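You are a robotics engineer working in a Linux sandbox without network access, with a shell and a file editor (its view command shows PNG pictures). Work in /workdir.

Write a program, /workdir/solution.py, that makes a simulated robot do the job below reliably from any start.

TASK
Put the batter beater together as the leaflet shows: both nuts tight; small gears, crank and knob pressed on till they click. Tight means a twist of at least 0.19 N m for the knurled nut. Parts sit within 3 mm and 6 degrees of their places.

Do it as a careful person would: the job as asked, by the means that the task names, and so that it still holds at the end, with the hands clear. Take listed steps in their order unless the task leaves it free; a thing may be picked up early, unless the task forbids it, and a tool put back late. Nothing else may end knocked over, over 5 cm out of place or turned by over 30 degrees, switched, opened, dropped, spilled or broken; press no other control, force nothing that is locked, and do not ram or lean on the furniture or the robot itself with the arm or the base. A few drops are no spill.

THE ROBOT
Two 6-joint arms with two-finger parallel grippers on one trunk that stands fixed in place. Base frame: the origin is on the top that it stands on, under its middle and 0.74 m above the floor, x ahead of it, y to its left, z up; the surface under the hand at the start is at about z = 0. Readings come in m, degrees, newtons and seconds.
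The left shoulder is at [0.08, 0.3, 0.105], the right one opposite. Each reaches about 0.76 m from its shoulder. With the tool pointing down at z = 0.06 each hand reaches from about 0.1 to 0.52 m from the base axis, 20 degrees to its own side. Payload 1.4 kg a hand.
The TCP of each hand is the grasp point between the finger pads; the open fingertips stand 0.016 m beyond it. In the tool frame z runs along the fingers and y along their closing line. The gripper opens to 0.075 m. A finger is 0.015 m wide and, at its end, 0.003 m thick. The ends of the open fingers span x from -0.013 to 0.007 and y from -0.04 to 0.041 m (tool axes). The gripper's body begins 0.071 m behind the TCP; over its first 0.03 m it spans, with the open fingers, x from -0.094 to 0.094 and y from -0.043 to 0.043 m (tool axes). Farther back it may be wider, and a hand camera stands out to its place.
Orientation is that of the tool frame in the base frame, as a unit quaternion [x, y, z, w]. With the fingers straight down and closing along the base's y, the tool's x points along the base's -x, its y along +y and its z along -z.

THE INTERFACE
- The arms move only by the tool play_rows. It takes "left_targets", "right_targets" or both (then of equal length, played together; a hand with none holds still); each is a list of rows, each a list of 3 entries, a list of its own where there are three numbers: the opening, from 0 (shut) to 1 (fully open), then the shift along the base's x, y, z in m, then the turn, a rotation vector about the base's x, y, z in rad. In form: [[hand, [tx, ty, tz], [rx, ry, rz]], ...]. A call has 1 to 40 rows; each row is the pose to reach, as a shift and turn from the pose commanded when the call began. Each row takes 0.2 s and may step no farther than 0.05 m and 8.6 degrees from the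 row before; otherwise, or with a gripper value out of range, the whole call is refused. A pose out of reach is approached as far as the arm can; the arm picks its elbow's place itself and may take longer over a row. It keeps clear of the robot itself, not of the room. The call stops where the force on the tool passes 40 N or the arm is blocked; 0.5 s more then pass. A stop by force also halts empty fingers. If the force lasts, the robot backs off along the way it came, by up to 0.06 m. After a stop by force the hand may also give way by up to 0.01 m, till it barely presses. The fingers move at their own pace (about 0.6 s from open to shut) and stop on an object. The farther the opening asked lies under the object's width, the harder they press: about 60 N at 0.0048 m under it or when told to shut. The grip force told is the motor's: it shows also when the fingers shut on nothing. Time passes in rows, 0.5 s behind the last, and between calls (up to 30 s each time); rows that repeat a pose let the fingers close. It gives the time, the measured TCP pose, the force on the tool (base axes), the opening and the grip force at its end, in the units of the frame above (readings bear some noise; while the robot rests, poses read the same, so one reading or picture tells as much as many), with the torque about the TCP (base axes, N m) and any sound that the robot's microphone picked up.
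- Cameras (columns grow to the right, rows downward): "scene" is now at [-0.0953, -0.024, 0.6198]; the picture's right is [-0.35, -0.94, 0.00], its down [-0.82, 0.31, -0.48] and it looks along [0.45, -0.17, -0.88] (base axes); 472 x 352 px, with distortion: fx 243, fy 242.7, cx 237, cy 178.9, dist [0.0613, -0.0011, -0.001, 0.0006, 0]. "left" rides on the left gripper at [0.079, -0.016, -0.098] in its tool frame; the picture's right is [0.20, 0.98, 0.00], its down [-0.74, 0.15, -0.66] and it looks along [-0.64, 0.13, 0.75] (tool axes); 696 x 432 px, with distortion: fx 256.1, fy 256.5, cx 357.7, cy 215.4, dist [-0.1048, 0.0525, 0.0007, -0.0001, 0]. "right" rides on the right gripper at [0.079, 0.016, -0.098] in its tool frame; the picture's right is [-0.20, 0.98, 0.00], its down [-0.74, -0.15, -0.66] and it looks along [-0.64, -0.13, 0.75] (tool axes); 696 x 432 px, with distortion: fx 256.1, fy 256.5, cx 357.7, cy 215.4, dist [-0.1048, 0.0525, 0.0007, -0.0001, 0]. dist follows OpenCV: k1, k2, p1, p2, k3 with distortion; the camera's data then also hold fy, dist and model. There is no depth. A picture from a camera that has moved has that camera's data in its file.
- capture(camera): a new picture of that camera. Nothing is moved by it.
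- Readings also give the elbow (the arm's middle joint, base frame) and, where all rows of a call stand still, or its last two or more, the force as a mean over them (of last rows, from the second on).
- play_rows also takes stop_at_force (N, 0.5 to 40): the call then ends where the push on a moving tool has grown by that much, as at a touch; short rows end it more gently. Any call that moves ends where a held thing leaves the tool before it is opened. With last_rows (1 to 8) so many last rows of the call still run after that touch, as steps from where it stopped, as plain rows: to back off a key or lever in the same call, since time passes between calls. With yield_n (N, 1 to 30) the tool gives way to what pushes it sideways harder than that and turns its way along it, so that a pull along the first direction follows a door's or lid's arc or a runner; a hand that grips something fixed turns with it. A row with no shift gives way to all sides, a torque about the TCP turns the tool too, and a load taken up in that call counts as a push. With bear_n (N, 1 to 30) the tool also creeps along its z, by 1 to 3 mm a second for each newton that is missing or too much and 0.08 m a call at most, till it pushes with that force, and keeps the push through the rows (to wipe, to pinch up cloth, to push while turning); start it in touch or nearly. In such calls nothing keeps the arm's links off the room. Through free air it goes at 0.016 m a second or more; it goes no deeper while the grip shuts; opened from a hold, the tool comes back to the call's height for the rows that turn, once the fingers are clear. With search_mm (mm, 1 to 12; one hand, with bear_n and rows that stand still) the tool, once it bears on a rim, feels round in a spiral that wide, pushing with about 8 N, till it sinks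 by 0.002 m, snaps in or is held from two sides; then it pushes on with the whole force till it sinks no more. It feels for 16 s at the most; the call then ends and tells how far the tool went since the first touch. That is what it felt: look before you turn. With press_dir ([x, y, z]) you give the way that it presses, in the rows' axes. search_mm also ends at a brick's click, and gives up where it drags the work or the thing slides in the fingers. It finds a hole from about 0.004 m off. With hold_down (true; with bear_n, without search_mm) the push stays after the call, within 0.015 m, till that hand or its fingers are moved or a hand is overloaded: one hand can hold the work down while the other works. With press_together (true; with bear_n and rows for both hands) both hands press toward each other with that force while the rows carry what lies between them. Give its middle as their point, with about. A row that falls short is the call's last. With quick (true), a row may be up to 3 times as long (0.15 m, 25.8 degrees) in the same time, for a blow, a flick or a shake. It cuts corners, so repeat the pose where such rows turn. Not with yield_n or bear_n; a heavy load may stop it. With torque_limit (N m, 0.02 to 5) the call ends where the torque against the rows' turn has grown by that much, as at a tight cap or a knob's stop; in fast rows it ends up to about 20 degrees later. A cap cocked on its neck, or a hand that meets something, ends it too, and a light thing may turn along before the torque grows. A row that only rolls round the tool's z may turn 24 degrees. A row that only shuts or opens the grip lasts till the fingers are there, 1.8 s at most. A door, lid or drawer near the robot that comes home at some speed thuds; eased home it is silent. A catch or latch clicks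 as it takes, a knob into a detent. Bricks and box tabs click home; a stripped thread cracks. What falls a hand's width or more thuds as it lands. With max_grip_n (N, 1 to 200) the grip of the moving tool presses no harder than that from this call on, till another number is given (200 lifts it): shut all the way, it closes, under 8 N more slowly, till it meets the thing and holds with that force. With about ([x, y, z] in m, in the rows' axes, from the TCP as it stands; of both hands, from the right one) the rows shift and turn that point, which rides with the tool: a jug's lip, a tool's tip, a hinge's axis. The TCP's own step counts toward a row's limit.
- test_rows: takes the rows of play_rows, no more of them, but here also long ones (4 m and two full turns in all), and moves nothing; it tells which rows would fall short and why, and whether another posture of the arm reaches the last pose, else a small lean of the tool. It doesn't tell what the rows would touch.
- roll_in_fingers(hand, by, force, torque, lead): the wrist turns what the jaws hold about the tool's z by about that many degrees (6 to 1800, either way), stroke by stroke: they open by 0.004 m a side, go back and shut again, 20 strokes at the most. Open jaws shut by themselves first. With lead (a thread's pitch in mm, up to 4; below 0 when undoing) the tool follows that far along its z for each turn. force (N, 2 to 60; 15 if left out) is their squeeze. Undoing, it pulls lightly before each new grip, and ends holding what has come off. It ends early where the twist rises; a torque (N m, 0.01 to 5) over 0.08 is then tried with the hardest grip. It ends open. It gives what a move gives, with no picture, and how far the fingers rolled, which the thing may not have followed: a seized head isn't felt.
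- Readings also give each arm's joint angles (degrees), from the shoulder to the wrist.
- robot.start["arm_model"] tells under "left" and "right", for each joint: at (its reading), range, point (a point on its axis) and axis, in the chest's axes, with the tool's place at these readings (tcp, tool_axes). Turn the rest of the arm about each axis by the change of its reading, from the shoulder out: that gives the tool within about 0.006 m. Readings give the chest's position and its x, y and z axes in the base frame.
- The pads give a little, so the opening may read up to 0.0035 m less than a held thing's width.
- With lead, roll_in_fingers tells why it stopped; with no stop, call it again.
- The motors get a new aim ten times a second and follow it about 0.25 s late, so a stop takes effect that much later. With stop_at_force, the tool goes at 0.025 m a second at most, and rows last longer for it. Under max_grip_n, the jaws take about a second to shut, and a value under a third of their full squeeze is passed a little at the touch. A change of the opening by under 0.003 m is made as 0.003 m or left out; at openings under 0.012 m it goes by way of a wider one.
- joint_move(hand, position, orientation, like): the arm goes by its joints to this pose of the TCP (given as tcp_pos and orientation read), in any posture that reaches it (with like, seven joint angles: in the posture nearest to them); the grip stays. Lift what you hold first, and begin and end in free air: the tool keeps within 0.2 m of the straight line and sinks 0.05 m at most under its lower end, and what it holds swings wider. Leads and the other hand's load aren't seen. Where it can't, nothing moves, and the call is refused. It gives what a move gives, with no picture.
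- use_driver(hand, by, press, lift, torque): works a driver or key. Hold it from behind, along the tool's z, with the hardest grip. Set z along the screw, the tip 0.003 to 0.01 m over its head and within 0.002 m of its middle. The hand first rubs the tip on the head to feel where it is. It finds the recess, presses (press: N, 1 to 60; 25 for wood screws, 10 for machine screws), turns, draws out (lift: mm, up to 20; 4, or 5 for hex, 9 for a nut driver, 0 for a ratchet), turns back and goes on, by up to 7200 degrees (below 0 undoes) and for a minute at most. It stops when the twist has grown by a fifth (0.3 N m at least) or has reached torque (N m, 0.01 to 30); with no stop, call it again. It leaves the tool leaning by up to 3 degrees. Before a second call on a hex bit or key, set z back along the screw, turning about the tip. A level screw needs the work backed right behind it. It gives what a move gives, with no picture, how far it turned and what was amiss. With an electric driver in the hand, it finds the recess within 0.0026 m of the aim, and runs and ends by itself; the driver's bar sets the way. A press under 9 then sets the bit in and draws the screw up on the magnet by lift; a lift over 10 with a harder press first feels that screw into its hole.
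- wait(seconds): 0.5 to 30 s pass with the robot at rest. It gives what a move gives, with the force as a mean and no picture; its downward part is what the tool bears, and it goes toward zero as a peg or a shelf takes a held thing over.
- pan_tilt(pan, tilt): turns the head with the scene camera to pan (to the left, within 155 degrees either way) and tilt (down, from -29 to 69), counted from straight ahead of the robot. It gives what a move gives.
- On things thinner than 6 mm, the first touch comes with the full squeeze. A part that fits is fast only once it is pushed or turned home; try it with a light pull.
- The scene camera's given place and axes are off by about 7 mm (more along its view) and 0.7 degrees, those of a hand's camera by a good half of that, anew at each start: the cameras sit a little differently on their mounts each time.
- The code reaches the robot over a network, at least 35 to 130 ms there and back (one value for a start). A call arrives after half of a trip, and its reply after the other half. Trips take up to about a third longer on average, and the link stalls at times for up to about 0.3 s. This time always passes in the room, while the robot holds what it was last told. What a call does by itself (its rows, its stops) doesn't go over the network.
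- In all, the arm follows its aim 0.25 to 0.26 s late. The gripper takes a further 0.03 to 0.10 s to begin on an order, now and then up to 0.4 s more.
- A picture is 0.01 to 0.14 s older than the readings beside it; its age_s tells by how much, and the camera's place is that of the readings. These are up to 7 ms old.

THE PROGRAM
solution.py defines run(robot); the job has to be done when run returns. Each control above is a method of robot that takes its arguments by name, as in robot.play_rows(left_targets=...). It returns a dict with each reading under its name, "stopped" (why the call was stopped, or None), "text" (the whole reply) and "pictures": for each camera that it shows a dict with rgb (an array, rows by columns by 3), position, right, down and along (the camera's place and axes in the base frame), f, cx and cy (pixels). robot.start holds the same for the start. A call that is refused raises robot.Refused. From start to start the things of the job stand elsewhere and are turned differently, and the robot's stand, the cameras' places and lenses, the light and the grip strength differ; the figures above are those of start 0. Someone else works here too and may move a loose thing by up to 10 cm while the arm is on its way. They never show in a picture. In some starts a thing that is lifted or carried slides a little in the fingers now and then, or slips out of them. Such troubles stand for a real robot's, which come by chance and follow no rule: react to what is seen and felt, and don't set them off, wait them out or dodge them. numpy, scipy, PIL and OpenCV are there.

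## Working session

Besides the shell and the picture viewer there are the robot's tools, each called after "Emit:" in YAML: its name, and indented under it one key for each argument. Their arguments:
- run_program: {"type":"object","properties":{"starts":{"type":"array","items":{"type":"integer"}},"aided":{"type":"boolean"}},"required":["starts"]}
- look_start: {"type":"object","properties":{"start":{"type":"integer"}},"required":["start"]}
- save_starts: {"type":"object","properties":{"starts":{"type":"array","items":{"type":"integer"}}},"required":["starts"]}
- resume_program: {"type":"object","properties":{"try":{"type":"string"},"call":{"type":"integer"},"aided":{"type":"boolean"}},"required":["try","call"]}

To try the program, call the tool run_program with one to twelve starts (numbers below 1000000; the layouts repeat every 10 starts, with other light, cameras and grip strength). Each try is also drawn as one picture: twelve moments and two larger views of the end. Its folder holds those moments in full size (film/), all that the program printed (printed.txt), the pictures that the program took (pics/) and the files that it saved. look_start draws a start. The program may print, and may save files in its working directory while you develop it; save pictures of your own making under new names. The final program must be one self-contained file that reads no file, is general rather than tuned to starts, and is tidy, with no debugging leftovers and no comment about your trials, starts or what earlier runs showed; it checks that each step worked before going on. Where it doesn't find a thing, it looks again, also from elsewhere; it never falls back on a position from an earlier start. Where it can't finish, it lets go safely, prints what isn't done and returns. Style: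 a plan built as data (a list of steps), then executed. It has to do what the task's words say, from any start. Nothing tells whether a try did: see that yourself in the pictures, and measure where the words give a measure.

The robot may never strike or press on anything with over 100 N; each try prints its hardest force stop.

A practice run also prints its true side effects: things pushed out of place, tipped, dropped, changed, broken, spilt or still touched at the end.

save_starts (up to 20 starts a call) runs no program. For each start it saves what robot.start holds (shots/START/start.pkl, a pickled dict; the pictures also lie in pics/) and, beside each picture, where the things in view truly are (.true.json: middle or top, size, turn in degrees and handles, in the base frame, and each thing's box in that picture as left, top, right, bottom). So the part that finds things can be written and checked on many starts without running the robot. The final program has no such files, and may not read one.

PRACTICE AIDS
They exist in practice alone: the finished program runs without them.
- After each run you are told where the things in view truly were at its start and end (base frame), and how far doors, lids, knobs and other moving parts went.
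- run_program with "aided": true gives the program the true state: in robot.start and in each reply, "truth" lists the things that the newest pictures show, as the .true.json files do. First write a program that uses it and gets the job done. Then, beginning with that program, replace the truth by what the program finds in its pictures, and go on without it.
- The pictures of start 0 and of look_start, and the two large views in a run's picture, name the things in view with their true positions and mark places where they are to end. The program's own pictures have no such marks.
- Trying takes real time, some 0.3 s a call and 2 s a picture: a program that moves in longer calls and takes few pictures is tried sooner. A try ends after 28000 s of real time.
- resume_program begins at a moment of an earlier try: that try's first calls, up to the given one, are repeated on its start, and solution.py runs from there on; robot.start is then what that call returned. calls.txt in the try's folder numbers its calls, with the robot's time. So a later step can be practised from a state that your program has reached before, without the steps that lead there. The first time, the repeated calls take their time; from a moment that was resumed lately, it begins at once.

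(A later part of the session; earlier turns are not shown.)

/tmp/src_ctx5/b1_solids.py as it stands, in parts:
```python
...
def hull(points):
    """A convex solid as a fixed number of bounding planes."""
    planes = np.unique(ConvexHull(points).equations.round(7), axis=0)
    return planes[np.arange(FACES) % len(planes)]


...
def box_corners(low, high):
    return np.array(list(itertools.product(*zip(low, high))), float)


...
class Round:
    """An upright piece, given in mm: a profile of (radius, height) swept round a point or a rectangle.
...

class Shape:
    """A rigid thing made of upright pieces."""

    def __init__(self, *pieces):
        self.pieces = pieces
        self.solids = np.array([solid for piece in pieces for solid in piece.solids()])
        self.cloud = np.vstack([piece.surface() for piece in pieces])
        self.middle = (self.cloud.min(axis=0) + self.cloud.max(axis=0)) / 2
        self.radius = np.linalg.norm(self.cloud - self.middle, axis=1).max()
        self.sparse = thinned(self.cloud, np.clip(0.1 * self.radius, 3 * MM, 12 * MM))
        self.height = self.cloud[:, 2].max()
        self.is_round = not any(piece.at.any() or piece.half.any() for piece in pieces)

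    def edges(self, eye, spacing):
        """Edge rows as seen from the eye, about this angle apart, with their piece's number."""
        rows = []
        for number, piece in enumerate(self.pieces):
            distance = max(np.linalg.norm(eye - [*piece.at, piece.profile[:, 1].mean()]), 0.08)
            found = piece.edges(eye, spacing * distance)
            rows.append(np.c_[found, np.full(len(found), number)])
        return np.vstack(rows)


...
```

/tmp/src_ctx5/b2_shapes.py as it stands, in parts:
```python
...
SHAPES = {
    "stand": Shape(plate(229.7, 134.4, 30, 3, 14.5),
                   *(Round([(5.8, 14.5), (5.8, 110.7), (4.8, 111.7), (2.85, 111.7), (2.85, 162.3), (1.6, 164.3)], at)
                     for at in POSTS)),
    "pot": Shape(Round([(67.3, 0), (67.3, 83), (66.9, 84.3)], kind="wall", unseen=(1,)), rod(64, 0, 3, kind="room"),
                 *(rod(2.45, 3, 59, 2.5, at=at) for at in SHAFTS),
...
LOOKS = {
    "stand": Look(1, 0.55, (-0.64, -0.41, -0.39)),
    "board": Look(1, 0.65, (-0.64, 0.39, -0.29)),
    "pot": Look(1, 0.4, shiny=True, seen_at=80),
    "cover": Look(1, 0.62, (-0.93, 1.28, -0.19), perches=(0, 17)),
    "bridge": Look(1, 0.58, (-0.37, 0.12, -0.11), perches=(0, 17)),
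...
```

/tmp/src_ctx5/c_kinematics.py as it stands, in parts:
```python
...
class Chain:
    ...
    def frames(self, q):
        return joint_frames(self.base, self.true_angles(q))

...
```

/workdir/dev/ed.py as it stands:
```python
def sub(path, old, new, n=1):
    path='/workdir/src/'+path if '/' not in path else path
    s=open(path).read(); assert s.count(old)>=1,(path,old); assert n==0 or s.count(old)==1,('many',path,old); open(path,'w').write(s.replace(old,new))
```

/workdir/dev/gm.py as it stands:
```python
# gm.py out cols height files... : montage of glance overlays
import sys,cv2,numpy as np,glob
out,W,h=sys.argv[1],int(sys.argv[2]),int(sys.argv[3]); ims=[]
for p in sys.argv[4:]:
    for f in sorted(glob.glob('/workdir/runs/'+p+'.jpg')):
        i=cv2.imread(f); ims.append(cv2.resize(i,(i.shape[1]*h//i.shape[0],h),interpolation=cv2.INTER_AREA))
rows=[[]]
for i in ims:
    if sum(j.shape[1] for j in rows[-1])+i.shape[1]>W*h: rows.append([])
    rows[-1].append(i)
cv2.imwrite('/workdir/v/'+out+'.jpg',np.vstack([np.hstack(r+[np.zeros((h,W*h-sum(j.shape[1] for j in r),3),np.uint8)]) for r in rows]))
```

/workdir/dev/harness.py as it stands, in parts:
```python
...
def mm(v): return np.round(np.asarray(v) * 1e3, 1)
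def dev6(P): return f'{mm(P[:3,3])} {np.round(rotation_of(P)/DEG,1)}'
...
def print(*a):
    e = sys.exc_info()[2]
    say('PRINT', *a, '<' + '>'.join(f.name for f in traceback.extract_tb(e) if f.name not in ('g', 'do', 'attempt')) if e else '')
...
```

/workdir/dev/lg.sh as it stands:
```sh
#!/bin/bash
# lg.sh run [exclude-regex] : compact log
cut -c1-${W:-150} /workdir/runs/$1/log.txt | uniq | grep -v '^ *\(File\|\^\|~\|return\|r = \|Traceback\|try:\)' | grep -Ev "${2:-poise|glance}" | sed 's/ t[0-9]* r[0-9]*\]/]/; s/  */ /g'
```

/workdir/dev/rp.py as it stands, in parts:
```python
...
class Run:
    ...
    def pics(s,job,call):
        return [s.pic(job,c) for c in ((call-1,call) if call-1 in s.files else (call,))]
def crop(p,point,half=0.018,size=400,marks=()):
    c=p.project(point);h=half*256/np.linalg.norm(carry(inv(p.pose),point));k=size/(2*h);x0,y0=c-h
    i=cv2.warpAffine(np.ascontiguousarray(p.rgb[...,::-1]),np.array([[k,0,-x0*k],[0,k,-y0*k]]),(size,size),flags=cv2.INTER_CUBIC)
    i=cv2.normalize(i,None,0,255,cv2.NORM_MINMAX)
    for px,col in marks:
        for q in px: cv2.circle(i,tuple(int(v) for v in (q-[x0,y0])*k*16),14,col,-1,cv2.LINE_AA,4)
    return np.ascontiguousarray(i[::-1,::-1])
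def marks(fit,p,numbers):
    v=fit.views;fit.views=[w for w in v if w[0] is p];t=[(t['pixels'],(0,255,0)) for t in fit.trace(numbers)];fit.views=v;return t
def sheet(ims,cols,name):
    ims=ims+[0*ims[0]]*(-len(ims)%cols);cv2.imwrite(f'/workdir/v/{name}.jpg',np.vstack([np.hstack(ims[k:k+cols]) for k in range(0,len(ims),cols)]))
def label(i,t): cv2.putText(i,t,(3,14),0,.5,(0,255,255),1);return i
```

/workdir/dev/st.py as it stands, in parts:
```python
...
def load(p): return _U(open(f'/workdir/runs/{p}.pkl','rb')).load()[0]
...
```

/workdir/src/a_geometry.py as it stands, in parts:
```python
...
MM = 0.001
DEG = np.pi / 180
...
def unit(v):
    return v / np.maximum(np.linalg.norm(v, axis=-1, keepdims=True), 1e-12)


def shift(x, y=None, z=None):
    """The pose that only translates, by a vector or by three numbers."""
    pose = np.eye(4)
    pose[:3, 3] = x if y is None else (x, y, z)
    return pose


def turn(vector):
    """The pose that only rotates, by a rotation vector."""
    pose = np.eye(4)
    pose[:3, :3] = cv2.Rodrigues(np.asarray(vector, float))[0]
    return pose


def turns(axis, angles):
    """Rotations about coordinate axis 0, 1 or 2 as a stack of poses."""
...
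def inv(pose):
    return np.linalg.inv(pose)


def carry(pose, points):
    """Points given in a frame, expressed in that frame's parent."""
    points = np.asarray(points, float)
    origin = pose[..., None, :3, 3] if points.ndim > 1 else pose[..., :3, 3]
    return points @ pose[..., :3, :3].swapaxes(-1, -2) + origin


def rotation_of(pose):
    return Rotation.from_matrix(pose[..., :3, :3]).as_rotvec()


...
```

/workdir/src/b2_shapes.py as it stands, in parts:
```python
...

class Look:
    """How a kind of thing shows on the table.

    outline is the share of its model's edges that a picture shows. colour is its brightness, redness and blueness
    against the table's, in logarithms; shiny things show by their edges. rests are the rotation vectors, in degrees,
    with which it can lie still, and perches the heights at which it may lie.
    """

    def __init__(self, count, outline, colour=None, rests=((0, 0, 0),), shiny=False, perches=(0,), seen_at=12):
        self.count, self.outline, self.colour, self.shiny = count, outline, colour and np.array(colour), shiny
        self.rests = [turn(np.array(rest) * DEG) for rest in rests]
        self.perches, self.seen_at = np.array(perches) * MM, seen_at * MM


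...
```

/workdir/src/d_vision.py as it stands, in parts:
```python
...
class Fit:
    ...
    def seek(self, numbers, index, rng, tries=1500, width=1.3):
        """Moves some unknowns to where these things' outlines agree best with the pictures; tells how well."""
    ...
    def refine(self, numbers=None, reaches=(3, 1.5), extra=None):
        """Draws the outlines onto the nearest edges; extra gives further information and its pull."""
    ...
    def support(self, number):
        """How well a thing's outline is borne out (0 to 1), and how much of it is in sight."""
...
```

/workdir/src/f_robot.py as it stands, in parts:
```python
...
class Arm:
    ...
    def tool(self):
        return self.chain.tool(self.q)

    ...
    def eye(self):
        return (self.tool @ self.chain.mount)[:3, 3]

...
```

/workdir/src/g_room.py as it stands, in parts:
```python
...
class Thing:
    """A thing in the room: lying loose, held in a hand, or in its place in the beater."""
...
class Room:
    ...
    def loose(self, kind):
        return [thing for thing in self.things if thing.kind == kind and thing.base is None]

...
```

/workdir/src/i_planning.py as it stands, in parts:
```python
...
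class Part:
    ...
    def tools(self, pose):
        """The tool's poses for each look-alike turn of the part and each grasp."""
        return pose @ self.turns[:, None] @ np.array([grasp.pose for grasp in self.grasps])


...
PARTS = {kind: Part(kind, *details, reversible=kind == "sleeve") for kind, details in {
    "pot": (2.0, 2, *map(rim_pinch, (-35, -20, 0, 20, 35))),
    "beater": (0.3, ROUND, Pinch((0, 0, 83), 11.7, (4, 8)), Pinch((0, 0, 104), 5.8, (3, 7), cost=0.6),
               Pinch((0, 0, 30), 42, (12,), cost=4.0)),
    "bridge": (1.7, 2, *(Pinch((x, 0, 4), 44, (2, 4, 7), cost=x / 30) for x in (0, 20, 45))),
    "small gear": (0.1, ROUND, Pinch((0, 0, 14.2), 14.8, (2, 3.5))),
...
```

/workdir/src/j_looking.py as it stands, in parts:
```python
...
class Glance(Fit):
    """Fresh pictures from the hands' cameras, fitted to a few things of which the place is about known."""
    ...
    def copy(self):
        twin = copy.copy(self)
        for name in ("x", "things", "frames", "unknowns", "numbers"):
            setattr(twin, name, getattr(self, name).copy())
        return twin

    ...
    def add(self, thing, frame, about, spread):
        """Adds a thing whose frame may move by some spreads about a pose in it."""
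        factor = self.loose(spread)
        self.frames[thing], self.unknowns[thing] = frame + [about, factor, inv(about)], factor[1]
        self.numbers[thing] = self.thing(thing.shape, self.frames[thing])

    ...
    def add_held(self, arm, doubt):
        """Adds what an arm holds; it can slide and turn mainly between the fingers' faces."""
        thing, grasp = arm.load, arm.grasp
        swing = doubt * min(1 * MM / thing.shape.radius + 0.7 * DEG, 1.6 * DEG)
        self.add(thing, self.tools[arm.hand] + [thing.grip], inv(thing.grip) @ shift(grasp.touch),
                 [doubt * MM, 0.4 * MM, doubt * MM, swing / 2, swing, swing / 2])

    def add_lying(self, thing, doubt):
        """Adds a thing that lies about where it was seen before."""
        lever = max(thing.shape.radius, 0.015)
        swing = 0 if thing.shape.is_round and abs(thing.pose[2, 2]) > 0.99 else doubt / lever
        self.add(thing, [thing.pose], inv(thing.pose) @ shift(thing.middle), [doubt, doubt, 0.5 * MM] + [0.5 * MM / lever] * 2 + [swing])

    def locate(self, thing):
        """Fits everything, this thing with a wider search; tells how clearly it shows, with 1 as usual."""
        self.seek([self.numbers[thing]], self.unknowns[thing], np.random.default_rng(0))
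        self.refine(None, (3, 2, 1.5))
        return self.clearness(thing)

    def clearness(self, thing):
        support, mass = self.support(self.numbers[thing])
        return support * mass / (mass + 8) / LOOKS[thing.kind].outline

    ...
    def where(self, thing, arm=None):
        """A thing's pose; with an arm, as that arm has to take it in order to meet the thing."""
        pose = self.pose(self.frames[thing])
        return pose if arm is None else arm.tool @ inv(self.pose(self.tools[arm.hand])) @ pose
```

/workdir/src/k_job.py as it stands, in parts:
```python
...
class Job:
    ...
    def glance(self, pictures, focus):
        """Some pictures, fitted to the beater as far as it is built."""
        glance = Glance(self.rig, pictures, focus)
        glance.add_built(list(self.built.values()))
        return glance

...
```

```bash
cd /workdir; cat dev/ed.py; cat > /tmp/e.py <<'EOF'
from ed import sub
sub('b1_solids.py','''class Shape:
    """A rigid thing''','''class Teeth:
    """A ring of thin upright fins, given in mm by the corners of one as (radius, height)."""

    at = half = np.zeros(2)

    def __init__(self, count, profile):
        self.profile, self.turns = np.array(profile) * MM, turns(2, np.arange(count) * 2 * np.pi / count)
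        self.corners = carry(self.turns, np.insert(self.profile, 1, 0, axis=1))

    def edges(self, eye, step):
        rows = []
        for index, run in enumerate(np.diff(self.corners, axis=1).swapaxes(0, 1)):
            count = max(1, round(np.linalg.norm(run[0]) / step))
            rows += [np.c_[self.corners[:, index] + share * run, unit(run), np.tile([0.6, index], (len(run), 1))]
                     for share in (np.arange(count) + 0.5) / count]
        return np.vstack(rows)

    def solids(self):
        fin = box_corners(*(np.insert(end, 1, 0) + side * 0.3 * MM * (X - Y + Z) for end, side in ((self.profile.min(axis=0), 1), (self.profile.max(axis=0), -1))))
        return [hull(corners) for corners in carry(self.turns, fin)]

    def surface(self):
        return self.corners.reshape(-1, 3)


class Shape:
    """A rigid thing''')
sub('b2_shapes.py','''

class Look:''','''TOOTHED = {
    "small gear": Shape(Round([(8.5, 0), (8.5, 8), (7.4, 8), (7.4, 17.7), (6.8, 18.3)], unseen=(2,)),
                        Teeth(12, [(8.5, 0), (12.5, 0), (12.5, 7.5), (8.5, 8)])),
}


class Look:''')
sub('j_looking.py','''        self.seek([self.numbers[thing]], self.unknowns[thing], np.random.default_rng(0))
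        self.refine(None, (3, 2, 1.5))''','''        number, unknowns = self.numbers[thing], self.unknowns[thing]
        if thing.kind in TOOTHED:
            spin = self.loose(np.eye(6)[5] * 9 * DEG)
            self.things[number], unknowns = (TOOTHED[thing.kind], self.frames[thing] + [spin], 1.0, None), np.r_[unknowns, spin[1]]
        self.seek([number], unknowns, np.random.default_rng(0))
        self.refine(None, (3, 2, 1.5))''')
sub('j_looking.py','''        """Adds what an arm holds; it can slide and turn mainly between the fingers' faces."""
        thing, grasp = arm.load, arm.grasp
        swing = doubt * min(1 * MM / thing.shape.radius + 0.7 * DEG, 1.6 * DEG)
        self.add(thing, self.tools[arm.hand] + [thing.grip], inv(thing.grip) @ shift(grasp.touch),
                 [doubt * MM, 0.4 * MM, doubt * MM, swing / 2, swing, swing / 2])
''','''        """Adds what an arm holds; it can slide and turn mainly between the fingers' faces, and most readily downward."""
        thing, grasp = arm.load, arm.grasp
        swing = doubt * min(1 * MM / thing.shape.radius + 0.7 * DEG, 1.6 * DEG)
        spreads = np.diag([0.7 * doubt * MM, 0.4 * MM, 0.7 * doubt * MM, swing / 2, swing, swing / 2])
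        self.add(thing, self.tools[arm.hand] + [thing.grip], inv(thing.grip) @ shift(grasp.touch),
                 np.c_[spreads, np.r_[2.5 * MM * arm.tool[2, :3] * (X + Z), 0, 0, 0]])
''')
EOF
dev/py /tmp/e.py; sed -n 25,93p src/a_geometry.py | grep -A8 'def carry'
cat > dev/gearset.py <<'EOF'
# dataset of small gear glances: lying (pre-take) and held, each with its Glance before the gear is added
from rp import *
import copy
out=[]
for s in (10,12,13,14,16,17,18,19):
    r=Run(f'024_start{s}');held=None;last=None
    for l in r.log:
        m=re.match(r'\[(\d+) ',l)
        if not m:continue
        c=int(m[1])
        t=re.search(r'TAKE small gear (\w+) p(-?\d+) .* at \[(.*)\] up (.*)',l)
        if t: hand,pitch,at,up=t[1],int(t[2]),np.array(t[3].split(),float)*MM,float(t[4]);held='lying';take=c
        elif 'TAKE' in l or 'STEP' in l or 'PUT DOWN' in l or 'push' in l: held=None
        t=re.search(r'took .* off \[(.*)\] \[(.*)\]',l)
        if t and held: held='held';off=shift(np.array(t[1].split(),float)*MM)@turn(np.array(t[2].split(),float)*DEG)
        if held and 'glance small gear' in l and c!=last and up>.98:
            last=c;job=r.job(c);P=r.pics(job,c)
            out.append(dict(s=s,c=c,take=take,mode=held,hand=hand,pitch=pitch,at=at,off=off if held=='held' else None))
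pickle.dump(out,open('/workdir/v/gearset.pkl','wb'));print(len(out))
EOF
dev/py dev/gearset.py
cat > dev/gearfit.py <<'EOF'
from rp import *
import copy
D=pickle.load(open('/workdir/v/gearset.pkl','rb'));runs={}
def prep(d):
    r=runs.get(d['s']) or runs.setdefault(d['s'],Run(f"024_start{d['s']}"));job=r.job(d['c']);P=r.pics(job,d['c']);arm=job.rig.arms[d['hand']]
    th=Thing('small gear',shift(d['at']-SHAPES['small gear'].middle))
    if d['mode']=='lying':
        g=Glance(job.rig,P,d['at'][None]);return job,arm,th,g,P
    gr=min((g for g in PARTS['small gear'].grasps if abs(g.pitch/DEG-d['pitch'])<1),key=lambda g:g.cost)
    arm.load,arm.grasp,th.grip=th,gr,d['off']@inv(gr.pose)
    g=job.glance(P,carry(arm.tool@th.grip,np.zeros((1,3)))) if len(P)>1 else Glance(job.rig,P,carry(arm.tool,[gr.touch]))
    return job,arm,th,g,P
def fit(d,pr,doubt=1.5):
    job,arm,th,g,P=pr;g=g.copy()
    g.add_lying(th,3*MM) if d['mode']=='lying' else g.add_held(arm,doubt)
    return g,g.locate(th)
if __name__=='__main__':
    ims=[];sel=[int(a) for a in sys.argv[1:]]
    for d in D:
        if sel and d['s'] not in sel:continue
        pr=prep(d);job,arm,th,_,P=pr;g,c=fit(d,pr)
        e=inv(th.pose)@g.where(th) if d['mode']=='lying' else inv(th.grip)@inv(arm.tool)@g.where(th,arm)
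        print(d['s'],d['c'],d['mode'],len(P),d['pitch'],f'{c:.2f}',dev6(e))
        ims+=[label(crop(p,carry(g.where(th),th.shape.middle),.022,260,marks(g,p,[g.numbers[th]])),f"{d['s']}:{d['c']} {c:.2f}") for p in P]
    sheet(ims[:30],6,'a')
EOF
dev/py dev/gearfit.py 10 13
```

```text
def sub(path, old, new, n=1):
    path='/workdir/src/'+path if '/' not in path else path
    s=open(path).read(); assert s.count(old)>=1,(path,old); assert n==0 or s.count(old)==1,('many',path,old); open(path,'w').write(s.replace(old,new))
def carry(pose, points):
    """Points given in a frame, expressed in that frame's parent."""
    points = np.asarray(points, float)
    origin = pose[..., None, :3, 3] if points.ndim > 1 else pose[..., :3, 3]
    return points @ pose[..., :3, :3].swapaxes(-1, -2) + origin


def rotation_of(pose):
    return Rotation.from_matrix(pose[..., :3, :3]).as_rotvec()
117
10 211 lying 1 10 0.91 [ 0.5  1.3 -0.1] [ 0.1 -0.2  0. ]
10 219 held 1 10 0.58 [ 1.3 -0.   0.4] [ 0.1 -1.1 -0.3]
10 226 held 2 10 0.56 [0.  0.1 1.6] [ 0.2 -2.1  0.1]
10 230 held 2 10 0.57 [0.2 0.1 1.5] [ 0.3 -2.   0.1]
10 235 held 2 10 0.56 [-0.4  0.   1.8] [0.3 2.3 0.1]
10 260 lying 1 30 0.81 [ 2.9  0.9 -0.1] [ 0.9 -1.9  0. ]
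10 268 held 2 30 0.58 [0.2 0.1 0.2] [-0.  -0.5  0.2]
10 283 lying 1 -20 0.76 [ 0.3  0.3 -0.1] [-1.1 -0.7  0. ]
10 289 held 1 -20 0.56 [ 0.7 -0.2  0.2] [ 0.3 -0.7  0.1]
10 295 held 2 -20 0.59 [0.3 0.4 1.7] [ 0.8 -0.4 -0. ]
10 298 held 2 -20 0.59 [0.4 0.1 1.7] [ 1.1  0.2 -0. ]
10 301 held 2 -20 0.62 [ 0.8 -0.   1.9] [ 1.1 -0.9  0. ]
13 243 lying 1 10 0.90 [ 0.3  0.6 -0.1] [ 0.6 -1.6  0. ]
13 249 held 1 10 0.53 [0.8 0.4 0. ] [ 0.7 -0.5  0.1]
13 255 held 2 10 0.60 [0.9 0.1 1.2] [-0.   0.1  0.1]
13 260 held 2 10 0.54 [0.8 0.1 0.5] [0.  0.4 0.1]
13 276 lying 1 10 0.91 [ 1.   0.8 -0. ] [-0.1 -1.   0. ]
13 282 held 1 10 0.54 [ 0.7 -0.4 -0.3] [-0.6 -2.  -0.2]
13 288 held 2 10 0.77 [-0.9 -0.5  0.8] [-1.4  0.7 -0.1]
13 293 held 2 10 0.70 [-1.  -1.1  0.9] [-1.2  1.1 -0.3]
13 296 held 2 10 0.77 [-0.6 -0.4  0.6] [-0.9  0.1 -0.1]
```

View /workdir/v/a.jpg

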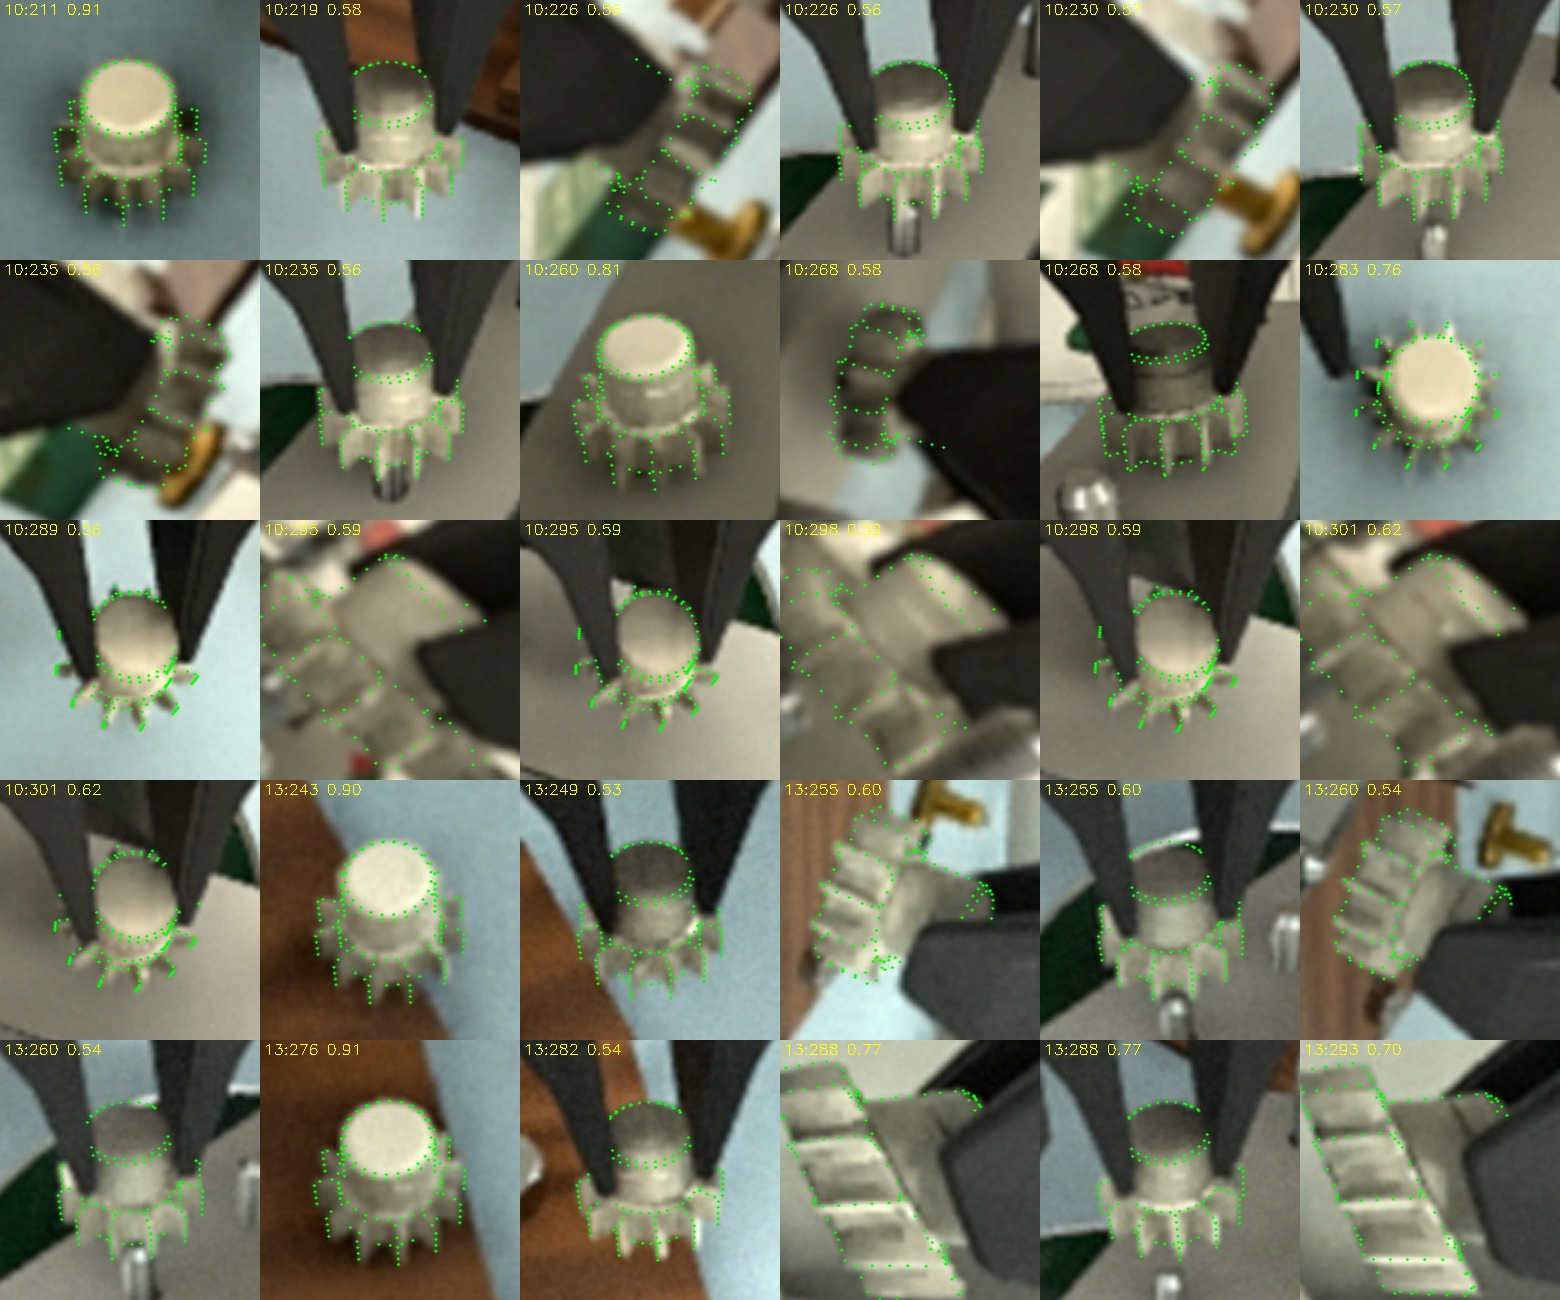

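```bash
cd /workdir; cat > /tmp/b.py <<'EOF'
from gearfit import *
S=[d for d in D if d['s']!=14][::3];PR=[prep(d) for d in S];print(len(S))
def make(v):
    root,tip,zl,zh,zr,zb,rh,top,th=v
    T=Teeth(12,[(root,zb),(tip,zl),(tip,zh),(root,zr)])
    if th:
        T.corners=np.vstack([carry(T.turns,np.insert(T.profile,1,s*th/2*MM*np.array([1.5,1,1,1.5]),axis=1)) for s in (1,-1)])
    return Shape(Round([(root,zb),(root,zr),(rh,zr),(rh,top-.6),(rh-.6,top)],unseen=(2,)),T)
G0=[fit(d,p)[0] for d,p in zip(S,PR)]
for g,p in zip(G0,PR):
    g.things=list(g.things)
def score(v):
    sh=make(v);o=[]
    for g0,p in zip(G0,PR):
        g=g0.copy();n=g.numbers[p[2]];g.things[n]=(sh,)+g.things[n][1:];g.refine([n],(1.5,));o.append(g.support(n)[0])
    return np.mean(o)
v=np.array([8.5,12.5,0,7.5,8,0,7.4,18.3,0]);best=score(v);print(best)
for step in (.8,.4,.25):
    for k in range(9):
        for s in (step,-step):
            ch=False
            while True:
                w=v.copy();w[k]+=s;c=score(w)
                if c>best+.0005: v,best,ch=w,c,True
                else:break
            if ch:break
    print(step,v,round(best,3),flush=True)
EOF
time dev/py /tmp/b.py
```

```text
32
0.3921697043802109
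0.8 [ 8.5 11.7  0.8  6.7  8.   0.   7.4 17.5  0. ] 0.403
0.4 [ 8.5 12.1  0.4  6.7  8.4  0.   7.4 17.5  0. ] 0.418
0.25 [ 8.25 12.1   0.4   6.7   8.65 -0.25  7.15 17.75  0.  ] 0.423
real	0m45.877s
user	0m45.276s
sys	0m0.286s
```

```bash
cd /workdir; cat > /tmp/e.py <<'EOF'
from ed import sub
sub('b2_shapes.py','''TOOTHED = {
    "small gear": Shape(Round([(8.5, 0), (8.5, 8), (7.4, 8), (7.4, 17.7), (6.8, 18.3)], unseen=(2,)),
                        Teeth(12, [(8.5, 0), (12.5, 0), (12.5, 7.5), (8.5, 8)])),
}
''','''TOOTHED = Shape(Round([(8.4, 0), (8.4, 8.4), (7.3, 8.4), (7.3, 17.4), (6.7, 18)], unseen=(2,)),
                Teeth(12, [(8.4, 0), (12.1, 0.4), (12.1, 6.7), (8.4, 8.4)]))
TOOTHED_OUTLINE = 0.37
''')
sub('j_looking.py','''        if thing.kind in TOOTHED:
''','''        if thing.kind == "small gear":
''')
sub('j_looking.py','(TOOTHED[thing.kind], self','(TOOTHED, self')
sub('j_looking.py','''        support, mass = self.support(self.numbers[thing])
        return support * mass / (mass + 8) / LOOKS[thing.kind].outline''','''        number = self.numbers[thing]
        support, mass = self.support(number)
        return support * mass / (mass + 8) / (TOOTHED_OUTLINE if self.things[number][0] is TOOTHED else LOOKS[thing.kind].outline)''')
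EOF
dev/py /tmp/e.py; cat > /tmp/b.py <<'EOF'
from gearfit import *
for d in D:
    pr=prep(d);job,arm,th,_,P=pr;o=[]
    for doubt in (1.5,5,10) if d['mode']=='held' else (1,):
        g,c=fit(d,pr,doubt)
        e=inv(th.pose)@g.where(th) if d['mode']=='lying' else inv(th.grip)@inv(arm.tool)@g.where(th,arm)
        o.append(f'{c:.2f} {mm(e[:3,3])} {np.linalg.norm(rotation_of(e)[:2])/DEG:.0f}')
    if d['mode']=='lying': th.pose=shift(.025,.01,0)@th.pose
    else: th.grip=th.grip@shift(0,0,-.035)
    print(d['s'],d['c'],d['mode'][0],len(P),re.sub(' +',' ',' | '.join(o)),f'off {fit(d,pr,10)[1]:.2f}')
EOF
time dev/py /tmp/b.py | awk 'NR%2==1 || $1==14'
```

```text
10 211 l 1 1.39 [-0.3 0.7 0. ] 0 off 0.23
10 226 h 2 0.86 [-0.2 0.2 2.1] 1 | 0.93 [1. 0.2 2.3] 9 | 0.64 [-10.9 2.9 0.6] 13 off 0.51
10 235 h 2 0.94 [-0.4 0.1 2.1] 2 | 0.96 [-0.6 0.2 2. ] 5 | 0.87 [-3.5 0.7 3.4] 13 off 0.65
10 268 h 2 0.92 [0.1 0.3 0.9] 1 | 0.80 [0.3 0.5 1. ] 6 | 0.91 [0.1 0.5 1. ] 3 off 0.37
10 289 h 1 0.74 [ 0.5 -0.1 1. ] 1 | 0.73 [0.7 0.1 0.7] 2 | 0.64 [ 2.3 -0.6 4. ] 16 off 0.61
10 298 h 2 0.81 [0.3 0.2 1.9] 1 | 0.81 [0.3 0.5 1.9] 3 | 0.80 [0.3 0.5 2. ] 3 off 0.58
12 198 l 1 1.53 [ 0.9 0.5 -0. ] 1 off 0.33
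12 211 h 2 0.98 [ 0.1 -0.1 1.1] 1 | 1.00 [0.1 0.1 1. ] 2 | 1.02 [0.2 0.1 1. ] 3 off 0.60
12 219 h 2 0.92 [0.5 0.2 1. ] 1 | 0.95 [0.3 0.2 0.9] 4 | 0.53 [-7. 0.7 -6.3] 12 off 0.72
12 243 h 1 1.05 [1.5 0. 2. ] 1 | 1.11 [ 2.3 -0.1 1. ] 5 | 1.14 [ 2.5 -0.2 0.9] 6 off 0.57
12 253 h 2 1.04 [ 2.5 -0.4 1.7] 1 | 1.05 [ 2.6 -0.2 1.6] 2 | 1.06 [ 2.7 -0.1 1.6] 2 off 0.51
12 264 h 2 1.08 [ 2.4 -0.3 1.5] 1 | 1.07 [ 2.5 -0.1 1.4] 1 | 1.05 [2.5 0. 1.3] 2 off 0.50
13 249 h 1 0.83 [0.7 0.1 0.6] 1 | 0.94 [ 2.7 -0.4 -1.7] 3 | 0.95 [ 3. -0.7 -2.2] 5 off 0.71
13 260 h 2 0.85 [0.6 0.1 0.9] 2 | 0.83 [0.5 0. 0.9] 3 | 0.82 [0.5 0. 0.9] 3 off 0.47
13 282 h 1 0.88 [ 0.4 -0.1 0.1] 1 | 0.46 [-0.5 -0.7 -7.5] 4 | 0.93 [ 0.8 -0.2 -1.2] 7 off 0.75
13 293 h 2 1.10 [-0.3 -0.4 0.6] 1 | 1.22 [-0.5 -0.2 0.7] 1 | 1.14 [-0.3 -0.2 0.5] 1 off 0.45
14 209 l 1 1.22 [0.7 0.1 0.1] 1 off 0.34
14 216 h 1 1.01 [0.3 0.1 1.5] 1 | 1.04 [1. 0.2 1.3] 2 | 1.05 [0.9 0.3 1.3] 3 off 0.58
14 222 h 2 0.86 [-1.4 0.2 2.2] 2 | 0.87 [-1.6 0.4 2.2] 3 | 0.86 [-1.6 0.4 2.3] 3 off 0.40
14 227 h 2 0.91 [-1.1 0.1 2. ] 0 | 0.92 [-1. 0.2 2.3] 4 | 0.90 [-1.2 0. 2.1] 2 off 0.38
14 232 h 2 0.97 [-1.8 0. 2.6] 1 | 0.95 [-1.9 0.2 2.7] 2 | 0.61 [ 2.5 -0.8 0.3] 4 off 0.20
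14 239 h 2 1.06 [-1.5 0.1 2.4] 0 | 1.04 [-1.5 0.1 2.8] 4 | 1.08 [-1.6 0. 2.7] 2 off 0.32
14 244 h 2 1.09 [-1.6 0. 2.5] 0 | 1.11 [-1.5 0. 2.6] 1 | 0.92 [-4. 0.7 3.2] 9 off 0.38
14 254 h 2 1.12 [-1.4 -0. 2.5] 0 | 1.10 [-1.4 0.2 2.7] 3 | 1.09 [-1.5 0.1 2.7] 3 off 0.37
14 257 h 2 1.03 [-1.6 0. 2.6] 1 | 1.01 [-1.7 -0. 2.8] 2 | 1.01 [-1.8 -0.1 2.8] 2 off 0.30
14 276 l 1 0.14 [-1.8 -1.8 -0. ] 0 off 0.79
14 456 l 1 1.30 [ 0.3 -0.6 0. ] 2 off 0.02
14 531 l 1 1.51 [ 0.5 0.6 -0. ] 1 off 0.62
14 539 h 1 1.13 [-1.4 -0.3 0.2] 1 | 1.28 [-2.8 -0.5 -0.6] 5 | 1.17 [-4. -0.6 -0.6] 9 off 1.15
14 545 h 2 1.26 [-1.6 -0.3 3.3] 4 | 1.30 [-1.7 -0.7 3.4] 5 | 1.29 [-1.7 -0.8 3.5] 6 off 0.79
14 550 h 2 1.22 [-1.3 0. 3.4] 3 | 1.35 [-1.6 -0.7 3.3] 5 | 1.36 [-1.6 -0.8 3.3] 5 off 0.00
14 555 h 2 1.24 [-1.2 -0.1 3.6] 3 | 1.31 [-1.4 -0.7 3.6] 5 | 1.34 [-1.4 -0.8 3.6] 5 off 0.00
14 562 h 2 1.21 [-1.3 -0.1 3.4] 3 | 1.23 [-1.5 -0.4 3.6] 4 | 0.91 [-5.4 0.3 5.3] 18 off 0.00
14 567 h 2 1.09 [-0.9 0.3 3.4] 2 | 1.15 [-2.5 1. 3.8] 8 | 1.21 [-1.6 -0.1 3.4] 5 off 0.00
14 572 h 2 1.23 [-1.5 -0.3 2.8] 4 | 1.16 [-2.6 1.1 3.6] 8 | 1.18 [-2.4 1.3 3.7] 8 off 0.07
14 579 h 2 1.17 [-1.5 -0.1 3.1] 3 | 1.21 [-1.6 -0.4 3.3] 4 | 1.23 [-1.5 -0.5 3.3] 4 off 0.00
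14 584 h 2 1.28 [-1.5 -0.3 3.1] 4 | 1.27 [-1.5 -0.7 3.3] 5 | 1.26 [-1.6 -0.8 3.4] 5 off 0.07
14 589 h 2 1.22 [-1.6 -0.3 3.2] 4 | 1.15 [-2.3 1.5 4.1] 8 | 1.16 [-2.3 1.6 4.1] 8 off 0.00
16 246 l 1 1.26 [1.1 0.1 0. ] 1 off 0.09
16 272 l 1 1.20 [-0.6 -2.6 0. ] 1 off 0.10
16 284 h 2 1.02 [-0.4 0.4 2.7] 2 | 1.07 [0.3 0.9 2.8] 4 | 1.03 [0.3 1.1 2.9] 5 off 0.62
16 294 h 2 0.93 [-0.3 0.2 3.1] 1 | 0.97 [-0. 0.4 3.2] 3 | 0.92 [-0. 0.5 3.2] 3 off 0.70
16 318 h 1 0.64 [ 0.8 -0.4 -0.5] 3 | 0.79 [ 1.2 -1.3 2.9] 10 | 0.71 [ 0.4 -1.2 6.4] 12 off 0.67
16 329 h 2 0.95 [0.8 0.2 1.8] 1 | 0.94 [1.1 0.6 1.8] 3 | 0.96 [1.1 0.8 1.9] 4 off 0.44
17 205 h 1 0.75 [0.7 0.1 1.3] 1 | 0.76 [1.4 0.3 0.5] 2 | 0.68 [ 0.8 0. -0.2] 10 off 0.45
17 216 h 2 0.84 [ 1.4 -0.5 0.8] 0 | 0.83 [ 1.4 -0.5 0.8] 1 | 0.84 [ 1.5 -0.6 0.9] 1 off 0.42
17 236 l 1 1.07 [0.9 0.9 0. ] 1 off 0.26
17 249 h 2 1.12 [-0.5 0.2 1.3] 1 | 1.12 [-0.6 0.1 1.3] 1 | 1.12 [-0.6 0.1 1.3] 1 off 0.38
17 259 h 2 1.12 [-0.5 -0. 1.2] 0 | 1.11 [-0.7 0.1 1.3] 0 | 1.11 [-0.7 -0. 1.2] 1 off 0.22
18 223 h 1 0.92 [ 0.1 -0. 4. ] 1 | 0.91 [ 0.4 -0.3 4. ] 3 | 0.90 [ 0.3 -0.4 4.1] 4 off 0.55
18 234 h 2 1.14 [-0.3 -0.1 3.9] 1 | 1.15 [-0.4 -0.1 3.9] 1 | 1.15 [-0.4 -0.1 3.9] 1 off 0.47
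18 253 l 1 1.03 [-1.9 -0.1 0.1] 1 off 0.33
18 266 h 2 1.02 [-0.8 -0.2 1.8] 1 | 1.02 [-1. -0.2 1.9] 1 | 1.01 [-1.3 -0.3 1.8] 2 off 0.23
18 276 h 2 1.04 [-0.3 -0.1 1.8] 1 | 0.94 [-0.5 -0. 1.8] 1 | 1.03 [-0.4 -0.1 1.8] 1 off 0.12
18 284 h 2 1.12 [-0.1 -0.1 1.6] 1 | 1.11 [-0.2 -0.1 1.7] 1 | 1.11 [-0.2 -0.1 1.7] 1 off 0.53
18 314 l 1 0.43 [ 0.4 -4.9 -0.1] 0 off 0.15
19 271 l 1 1.09 [-1.1 -0.2 0.1] 1 off 0.17
19 285 h 2 0.91 [ 0.8 -0.2 1.5] 1 | 0.90 [ 0.9 -0.1 1.5] 1 | 0.91 [ 1. -0.1 1.5] 1 off 0.50
19 294 h 2 0.91 [0.8 0.2 1.2] 2 | 0.98 [0.3 0.1 1.5] 3 | 0.71 [ 4.8 -0.3 -0.9] 5 off 0.66
19 307 h 2 0.99 [ 0.6 -0. 1.4] 1 | 0.98 [ 0.4 -0.1 1.4] 2 | 0.98 [ 0.4 -0.1 1.4] 2 off 0.35
19 333 l 1 1.35 [-0.5 2.9 -0.1] 2 off 0.35
19 349 h 2 0.93 [-0.2 -0.3 1.1] 1 | 0.96 [2.8 1. 1.7] 11 | 0.84 [ 3.4 -1.4 1.2] 13 off 0.45
19 357 h 2 0.97 [-0.5 0. 1.4] 2 | 0.96 [ 3.3 -0.9 1.5] 14 | 0.98 [3.4 0.7 2.4] 16 off 0.37
19 452 l 1 1.38 [ 0.6 1.5 -0. ] 2 off 0.09
19 538 h 1 1.23 [ 0.2 0.1 -0.9] 1 | 1.26 [ 0.3 0.3 -0.8] 2 | 1.26 [ 0.4 0.3 -0.8] 2 off 0.72
19 549 h 2 1.04 [ 0.4 -0.1 -1.1] 1 | 1.00 [-0.2 -0.2 -1.1] 1 | 1.00 [-0.2 -0.2 -1.1] 1 off 0.49
19 563 h 2 1.14 [ 0.7 -0.4 -1.1] 0 | 1.12 [ 1.1 -0.5 -1.2] 1 | 1.12 [ 1. -0.5 -1.2] 1 off 0.47
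19 576 h 2 1.18 [ 0.5 -0.5 -1.2] 0 | 1.13 [ 1. -0.5 -1.2] 1 | 1.20 [ 0.8 -0.7 -1.2] 1 off 0.64
19 584 h 2 0.89 [ 1.4 0.8 -1.2] 1 | 0.89 [ 1.6 1. -1.5] 3 | 0.91 [ 4.1 0.7 -1.3] 4 off 0.24
19 614 h 2 0.78 [0.1 0.2 0.8] 0 | 0.80 [-0.2 0.5 0.8] 2 | 0.82 [-0.1 0.5 0.8] 2 off 0.34
real	2m15.201s
user	2m8.507s
sys	0m1.265s
```

```bash
cd /workdir; cat > dev/f.sh <<'EOF'
#!/bin/bash
# f.sh run from to [exclude]
echo == $1; W=500 /workdir/dev/lg.sh $1 "${4:-LOOK|poise}" | sed 's/ cams .*|/ |/; s/ M \[.*//; s/small gear/sg/g; s/push \[ *-0. -0./push [/; s/() moved//; s/; the commanded pose is now the measured one//; s/TEXT play_rows//' | awk -v a=$2 -v b=$3 '{n=substr($1,2)+0} n>=a && n<=b' | cut -c1-${C:-150}
EOF
chmod +x dev/f.sh; dev/f.sh 024_start19 265 1200 'LOOK|poise|glance|height|rub|push|dip|SAVED|nut h|TEXT' | head -70; dev/f.sh 024_start16 130 175 'LOOK|poise'
```

```text
== 024_start19
[267] STEP first sg
[267] TAKE sg left p30 w14.8 c1.9 at [517.8 104.2 9.5] up 1.00
[277] took gap 13.0 N 58.0 off [-0.6 -0. -1.5] [-0.2 -0. 0. ]
[318] PRINT first sg: the first sg does not go onto its pins <thread
[319] PUT DOWN [517.7 103.5 0.4] [ 3. 1.2 -119.5]
[326] STEP first sg
[326] TAKE sg left p-20 w14.8 c2.0 at [517.5 103.2 9.5] up 1.00
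[340] took gap 13.2 N 58.3 off [ 1.8 0. -0.2] [ 0.1 -0.1 0.2]
[370] CHECK first sg True [-0.3 -0.2 0.1] [ 0.1 0. -0. ] bridge[322, 138, 123]y87.0t0 gear[320, 105, 130]y-21.0t0
[370] STEP second sg
[370] TAKE sg left p50 w14.8 c2.9 at [ 418. -152.8 16.9] up 1.00
[383] NOT HELD gap 0.0
[385] PRINT second sg: the sg is not where it was <fetch>take
[447] STEP second sg
[447] TAKE sg right p-50 w14.8 c3.6 at [ 436.1 -168.7 18.5] up 1.00
[460] NOT HELD gap 0.0
[462] PRINT second sg: the sg is not where it was <fetch>take
[528] STEP second sg
[528] TAKE sg right p50 w14.8 c3.7 at [ 442.5 -164.2 19.2] up 1.00
[536] took gap 13.0 N 58.3 off [-0.7 -0. 0.3] [-0.1 -0.1 -0. ]
[595] STEP second sg
[597] CHECK second sg True [-0.2 0.8 1.4] [ 0.1 -0.6 -0. ] bridge[322, 138, 123]y87.0t0 gear[320, 105, 130]y-21.0t0 gear[323, 170, 131]y-139.0t0
[597] TAKE sg left p10 w14.8 c2.7 at [322.5 176.1 131.8] up 1.00
[609] took gap 12.9 N 58.0 off [-2.5 0. 1.1] [0.1 0.2 0. ]
[622] CHECK second sg True [0.2 0.6 0.2] [0.3 0.2 0. ] bridge[321, 138, 123]y87.0t2 gear[320, 105, 130]y-21.0t0 gear[323, 170, 130]y-140.0t0
[622] STEP drive gear
[622] TAKE drive gear left p10 w17.8 c0.7 at [146.2 118.6 22.5] up 1.00
[635] took gap 17.1 N 57.8 off [-1.4 -0. -0.8] [ 0.1 0.1 -0.2]
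[661] CHECK drive gear True [-0.1 0.1 0.4] [ 0.7 -0.3 -0. ] bridge[321, 138, 123]y87.0t1 gear[321, 138, 142]y91.0t1 gear[320, 105, 130]y-21.0t0 gear[3
[661] STEP first sleeve
[661] TAKE sleeve right p30 w15.2 c1.1 at [440.5 84.2 10.5] up 1.00
[674] took gap 14.5 N 58.1 off [-1. 0. 0.6] [ 0.1 -0.3 -0. ]
[703] CHECK first sleeve True [0. 0.4 0. ] [0.4 0.2 0. ] sleeve[318, 46, 130]y22.0t1
[703] STEP second sleeve
[703] TAKE sleeve left p30 w15.2 c1.7 at [ 347.3 -161.3 18.4] up 1.00
[716] took gap 14.9 N 57.5 off [-1.3 0. 0.7] [ 0.1 -0.1 -0. ]
[741] CHECK second sleeve True [-0.2 0.9 -0.1] [0.4 0.1 0. ] sleeve[318, 46, 130]y22.0t1 sleeve[326, 230, 130]y93.0t1
[741] STEP cover
[741] TAKE cover left p-20 w50.0 c1.1 at [502.5 364.7 20.6] up 1.00
[754] took gap 49.5 N 58.2 off [ 0.1 0. -1.9] [ 0.2 0.1 -0.1]
[782] CHECK cover True [0.8 0.3 0.4] [ 0.1 -0. -0.3] cover[322, 137, 144]y87.0t1
[782] STEP first nut
[782] TAKE nut left p20 w24.3 c2.7 at [207.4 98.7 5.9] up 1.00
[795] took gap 23.2 N 58.4 off [-1.3 0. 0.3] [ 0.1 -0. -0.1]
[817] stroke 135
[932] TIGHTEN True 9 calls, last 0.41 gap 23.1
[937] CHECK first nut False [-1. -0.6 2.5] [ 0.5 -0.5 0. ] nut[318, 46, 154]y15.0t0
[937] PRINT first nut: the first nut is not down on its seat <
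[937] STEP first nut
[939] CHECK first nut True [-0.7 -0.4 1.9] [ 0.7 -0.8 0. ] nut[318, 46, 154]y15.0t0
[939] TAKE nut left p40 w24.3 c3.9 at [320.5 52. 154.9] up 1.00
[949] took gap 23.2 N 58.0 off [-0.7 -0. -0.5] [-0.2 -0.1 -0.1]
[956] stroke 135
[969] TIGHTEN True 3 calls, last 0.48 gap 23.2
[974] CHECK first nut True [ 0.1 -0. 0.3] [ 0. -0.2 -0. ] nut[318, 46, 154]y3.0t0
[974] STEP second nut
[974] TAKE nut right p0 w24.3 c4.9 at [ 407.5 -213.8 13.8] up 1.00
[986] took gap 23.4 N 58.0 off [-1.8 0. -2.9] [ 0.2 -0.6 -0.1]
[988] PUT DOWN [180. 45. 0.] [0. 0. 0.]
[995] TAKE nut left p40 w24.3 c3.1 at [180. 45. 5.9] up 1.00
[1006] took gap 23.2 N 57.7 off [-0.8 0. -0.4] [ 0.2 -0.2 -0.2]
[1022] stroke 135
[1137] TIGHTEN True 9 calls, last 0.51 gap 23.1
[1142] CHECK second nut True [ 0.4 -0.3 0.6] [ 0.1 -0.2 0. ] nut[326, 230, 154]y15.0t0 nut[318, 46, 154]y3.0t0
[1142] STEP crank
[1142] PRINT crank: the crank is not where it was <fetch
[1164] TEST left hand would fall short: row 12 (row 12: the arm would meet the other arm; short by 0.008 m and 1.0 degrees; no clear posture reaches t
[1166] PRINT crank: the left arm fell short <find_things>look_for>go>move>play>play
== 024_start16
[135] glance beater 1.04 moved [-1.7 1.5 0.1] [ 0.1 0. -0.1] | 
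[138] dip 1x left -0.1 dq [ 0.04 0.7 0.76 -0.46 -0.01 0.01]
[139] took gap 10.4 N 53.9 off [-0.2 -0. -1.4] [-0.1 -0.2 -0. ]
[141] glance beater 0.79 moved [2.1 0.2 3.5] [0.6 3.2 0.6] | 
[141] PUT DOWN [141. 40.1 29.9] [ 28.9 126.4 100.5]
[146] push [ -2.]  [-0.3 -0.1 -0.2] F [0.1, -0.6, 0.2]
[148] TAKE beater left p60 w11.7 c0.9 at [165. 90. 17.1] up -0.22
[154] glance beater 1.01 moved [-3.8 2. 0.1] [-0. 0. 2.4] | 
[159] dip 3x left 7.8 dq [ 0.71 4.36 -2.5 2.91 0.99 0.35]
[160]  stops so far: 1, the hardest at 40 N / stopped in row 1 (left hand): the force on the tool passed its limit at 40 N (the readings are from afte
[160] PRINT second beater: the left arm was stopped: stopped in row 1 (left hand): the force on the tool passed its limit at 40 N (the readings are fr
[160] STEP second beater
[160] TAKE beater left p70 w11.7 c1.7 at [161.2 92. 17.2] up -0.23
[161]  stops so far: 1, the hardest at 40 N
[164] glance beater 0.83 moved [-0.2 -3.9 -0.1] [-0.1 0. -1.6] | 
[168] dip 1x left -1.5 dq [-0.25 3.33 -0.01 -0.04 -0.02 -0.01]
[169] took gap 10.8 N 54.0 off [ 0.8 0. -1.2] [ 0.3 0.1 -0.1]
[171] glance beater 1.58 moved [ 1.8 -0. 2.7] [-0.3 0.6 0.7] | 
```

```bash
cd /workdir; dev/f.sh 024_start19 370 385 'LOOK'; dev/f.sh 024_start19 447 462 'LOOK';  dev/f.sh 024_start19 528 537 'LOOK'; dev/f.sh 024_start16 148 159 LOOK; python3 dev/gm.py a 4 400 '024_start19/g037*' '024_start19/g045*' '024_start19/g053[0-5]*' '024_start16/g01[3-7][0-9]_beater'
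```

```text
== 024_start19
[370] glance sg 1.12 moved [-0.3 -0.2 0.1] [ 0.1 0. -0. ] | sta0.88 pot1.37 bea0.68 bea0.82 bri1.07
[370] CHECK first sg True [-0.3 -0.2 0.1] [ 0.1 0. -0. ] bridge[322, 138, 123]y87.0t0 gear[320, 105, 130]y-21.0t0
[370] SAVED first sg
[370] STEP second sg
[370] TAKE sg left p50 w14.8 c2.9 at [ 418. -152.8 16.9] up 1.00
[378] glance sg 0.95 moved [ 1.7 -0.5 -0.1] [-0.9 -0.5 0. ] | 
[380] poise 1x miss 3.5 -> 1.0 h [6.5] bias [-0.05 -0.08 -0.2 0.22 0.01 -0.04]
[382] dip 2x left -0.9 dq [0.12 0.65 0.01 0.35 0.01 0. ]
[383] NOT HELD gap 0.0
[385] PRINT second sg: the sg is not where it was <fetch>take
== 024_start19
[447] STEP second sg
[447] TAKE sg right p-50 w14.8 c3.6 at [ 436.1 -168.7 18.5] up 1.00
[452] glance sg 1.09 moved [-0.5 1.4 0. ] [-0.5 -0.1 0. ] | 
[456] poise 3x miss 5.5 -> 1.5 h [9.6] bias [ 0.1 0.05 -0.11 0.14 0.06 -0.03]
[459] dip 3x left 13.8 dq [ 0.48 1.05 -1.42 1.98 1.87 0.42]
[460] NOT HELD gap 0.0
[462] PRINT second sg: the sg is not where it was <fetch>take
== 024_start19
[528] STEP second sg
[528] TAKE sg right p50 w14.8 c3.7 at [ 442.5 -164.2 19.2] up 1.00
[532] glance sg 1.08 moved [ 2. 0.4 -0.1] [ 0.4 -1.7 0. ] | 
[534] poise 1x miss 6.1 -> 0.9 h [7.8] bias [ 0.01 -0.03 -0.25 0.39 0.03 -0.04]
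[535] dip 1x left -0.2 dq [ 0.04 1.09 -0.08 0.43 -0.01 0. ]
[536] took gap 13.0 N 58.3 off [-0.7 -0. 0.3] [-0.1 -0.1 -0. ]
== 024_start16
[148] TAKE beater left p60 w11.7 c0.9 at [165. 90. 17.1] up -0.22
[154] glance beater 1.01 moved [-3.8 2. 0.1] [-0. 0. 2.4] | 
[156] poise 1x miss 9.2 -> 0.5 h [8.] bias [ 0.07 -0.08 -0.05 0.02 0.08 -0.07]
[159] dip 3x left 7.8 dq [ 0.71 4.36 -2.5 2.91 0.99 0.35]
```

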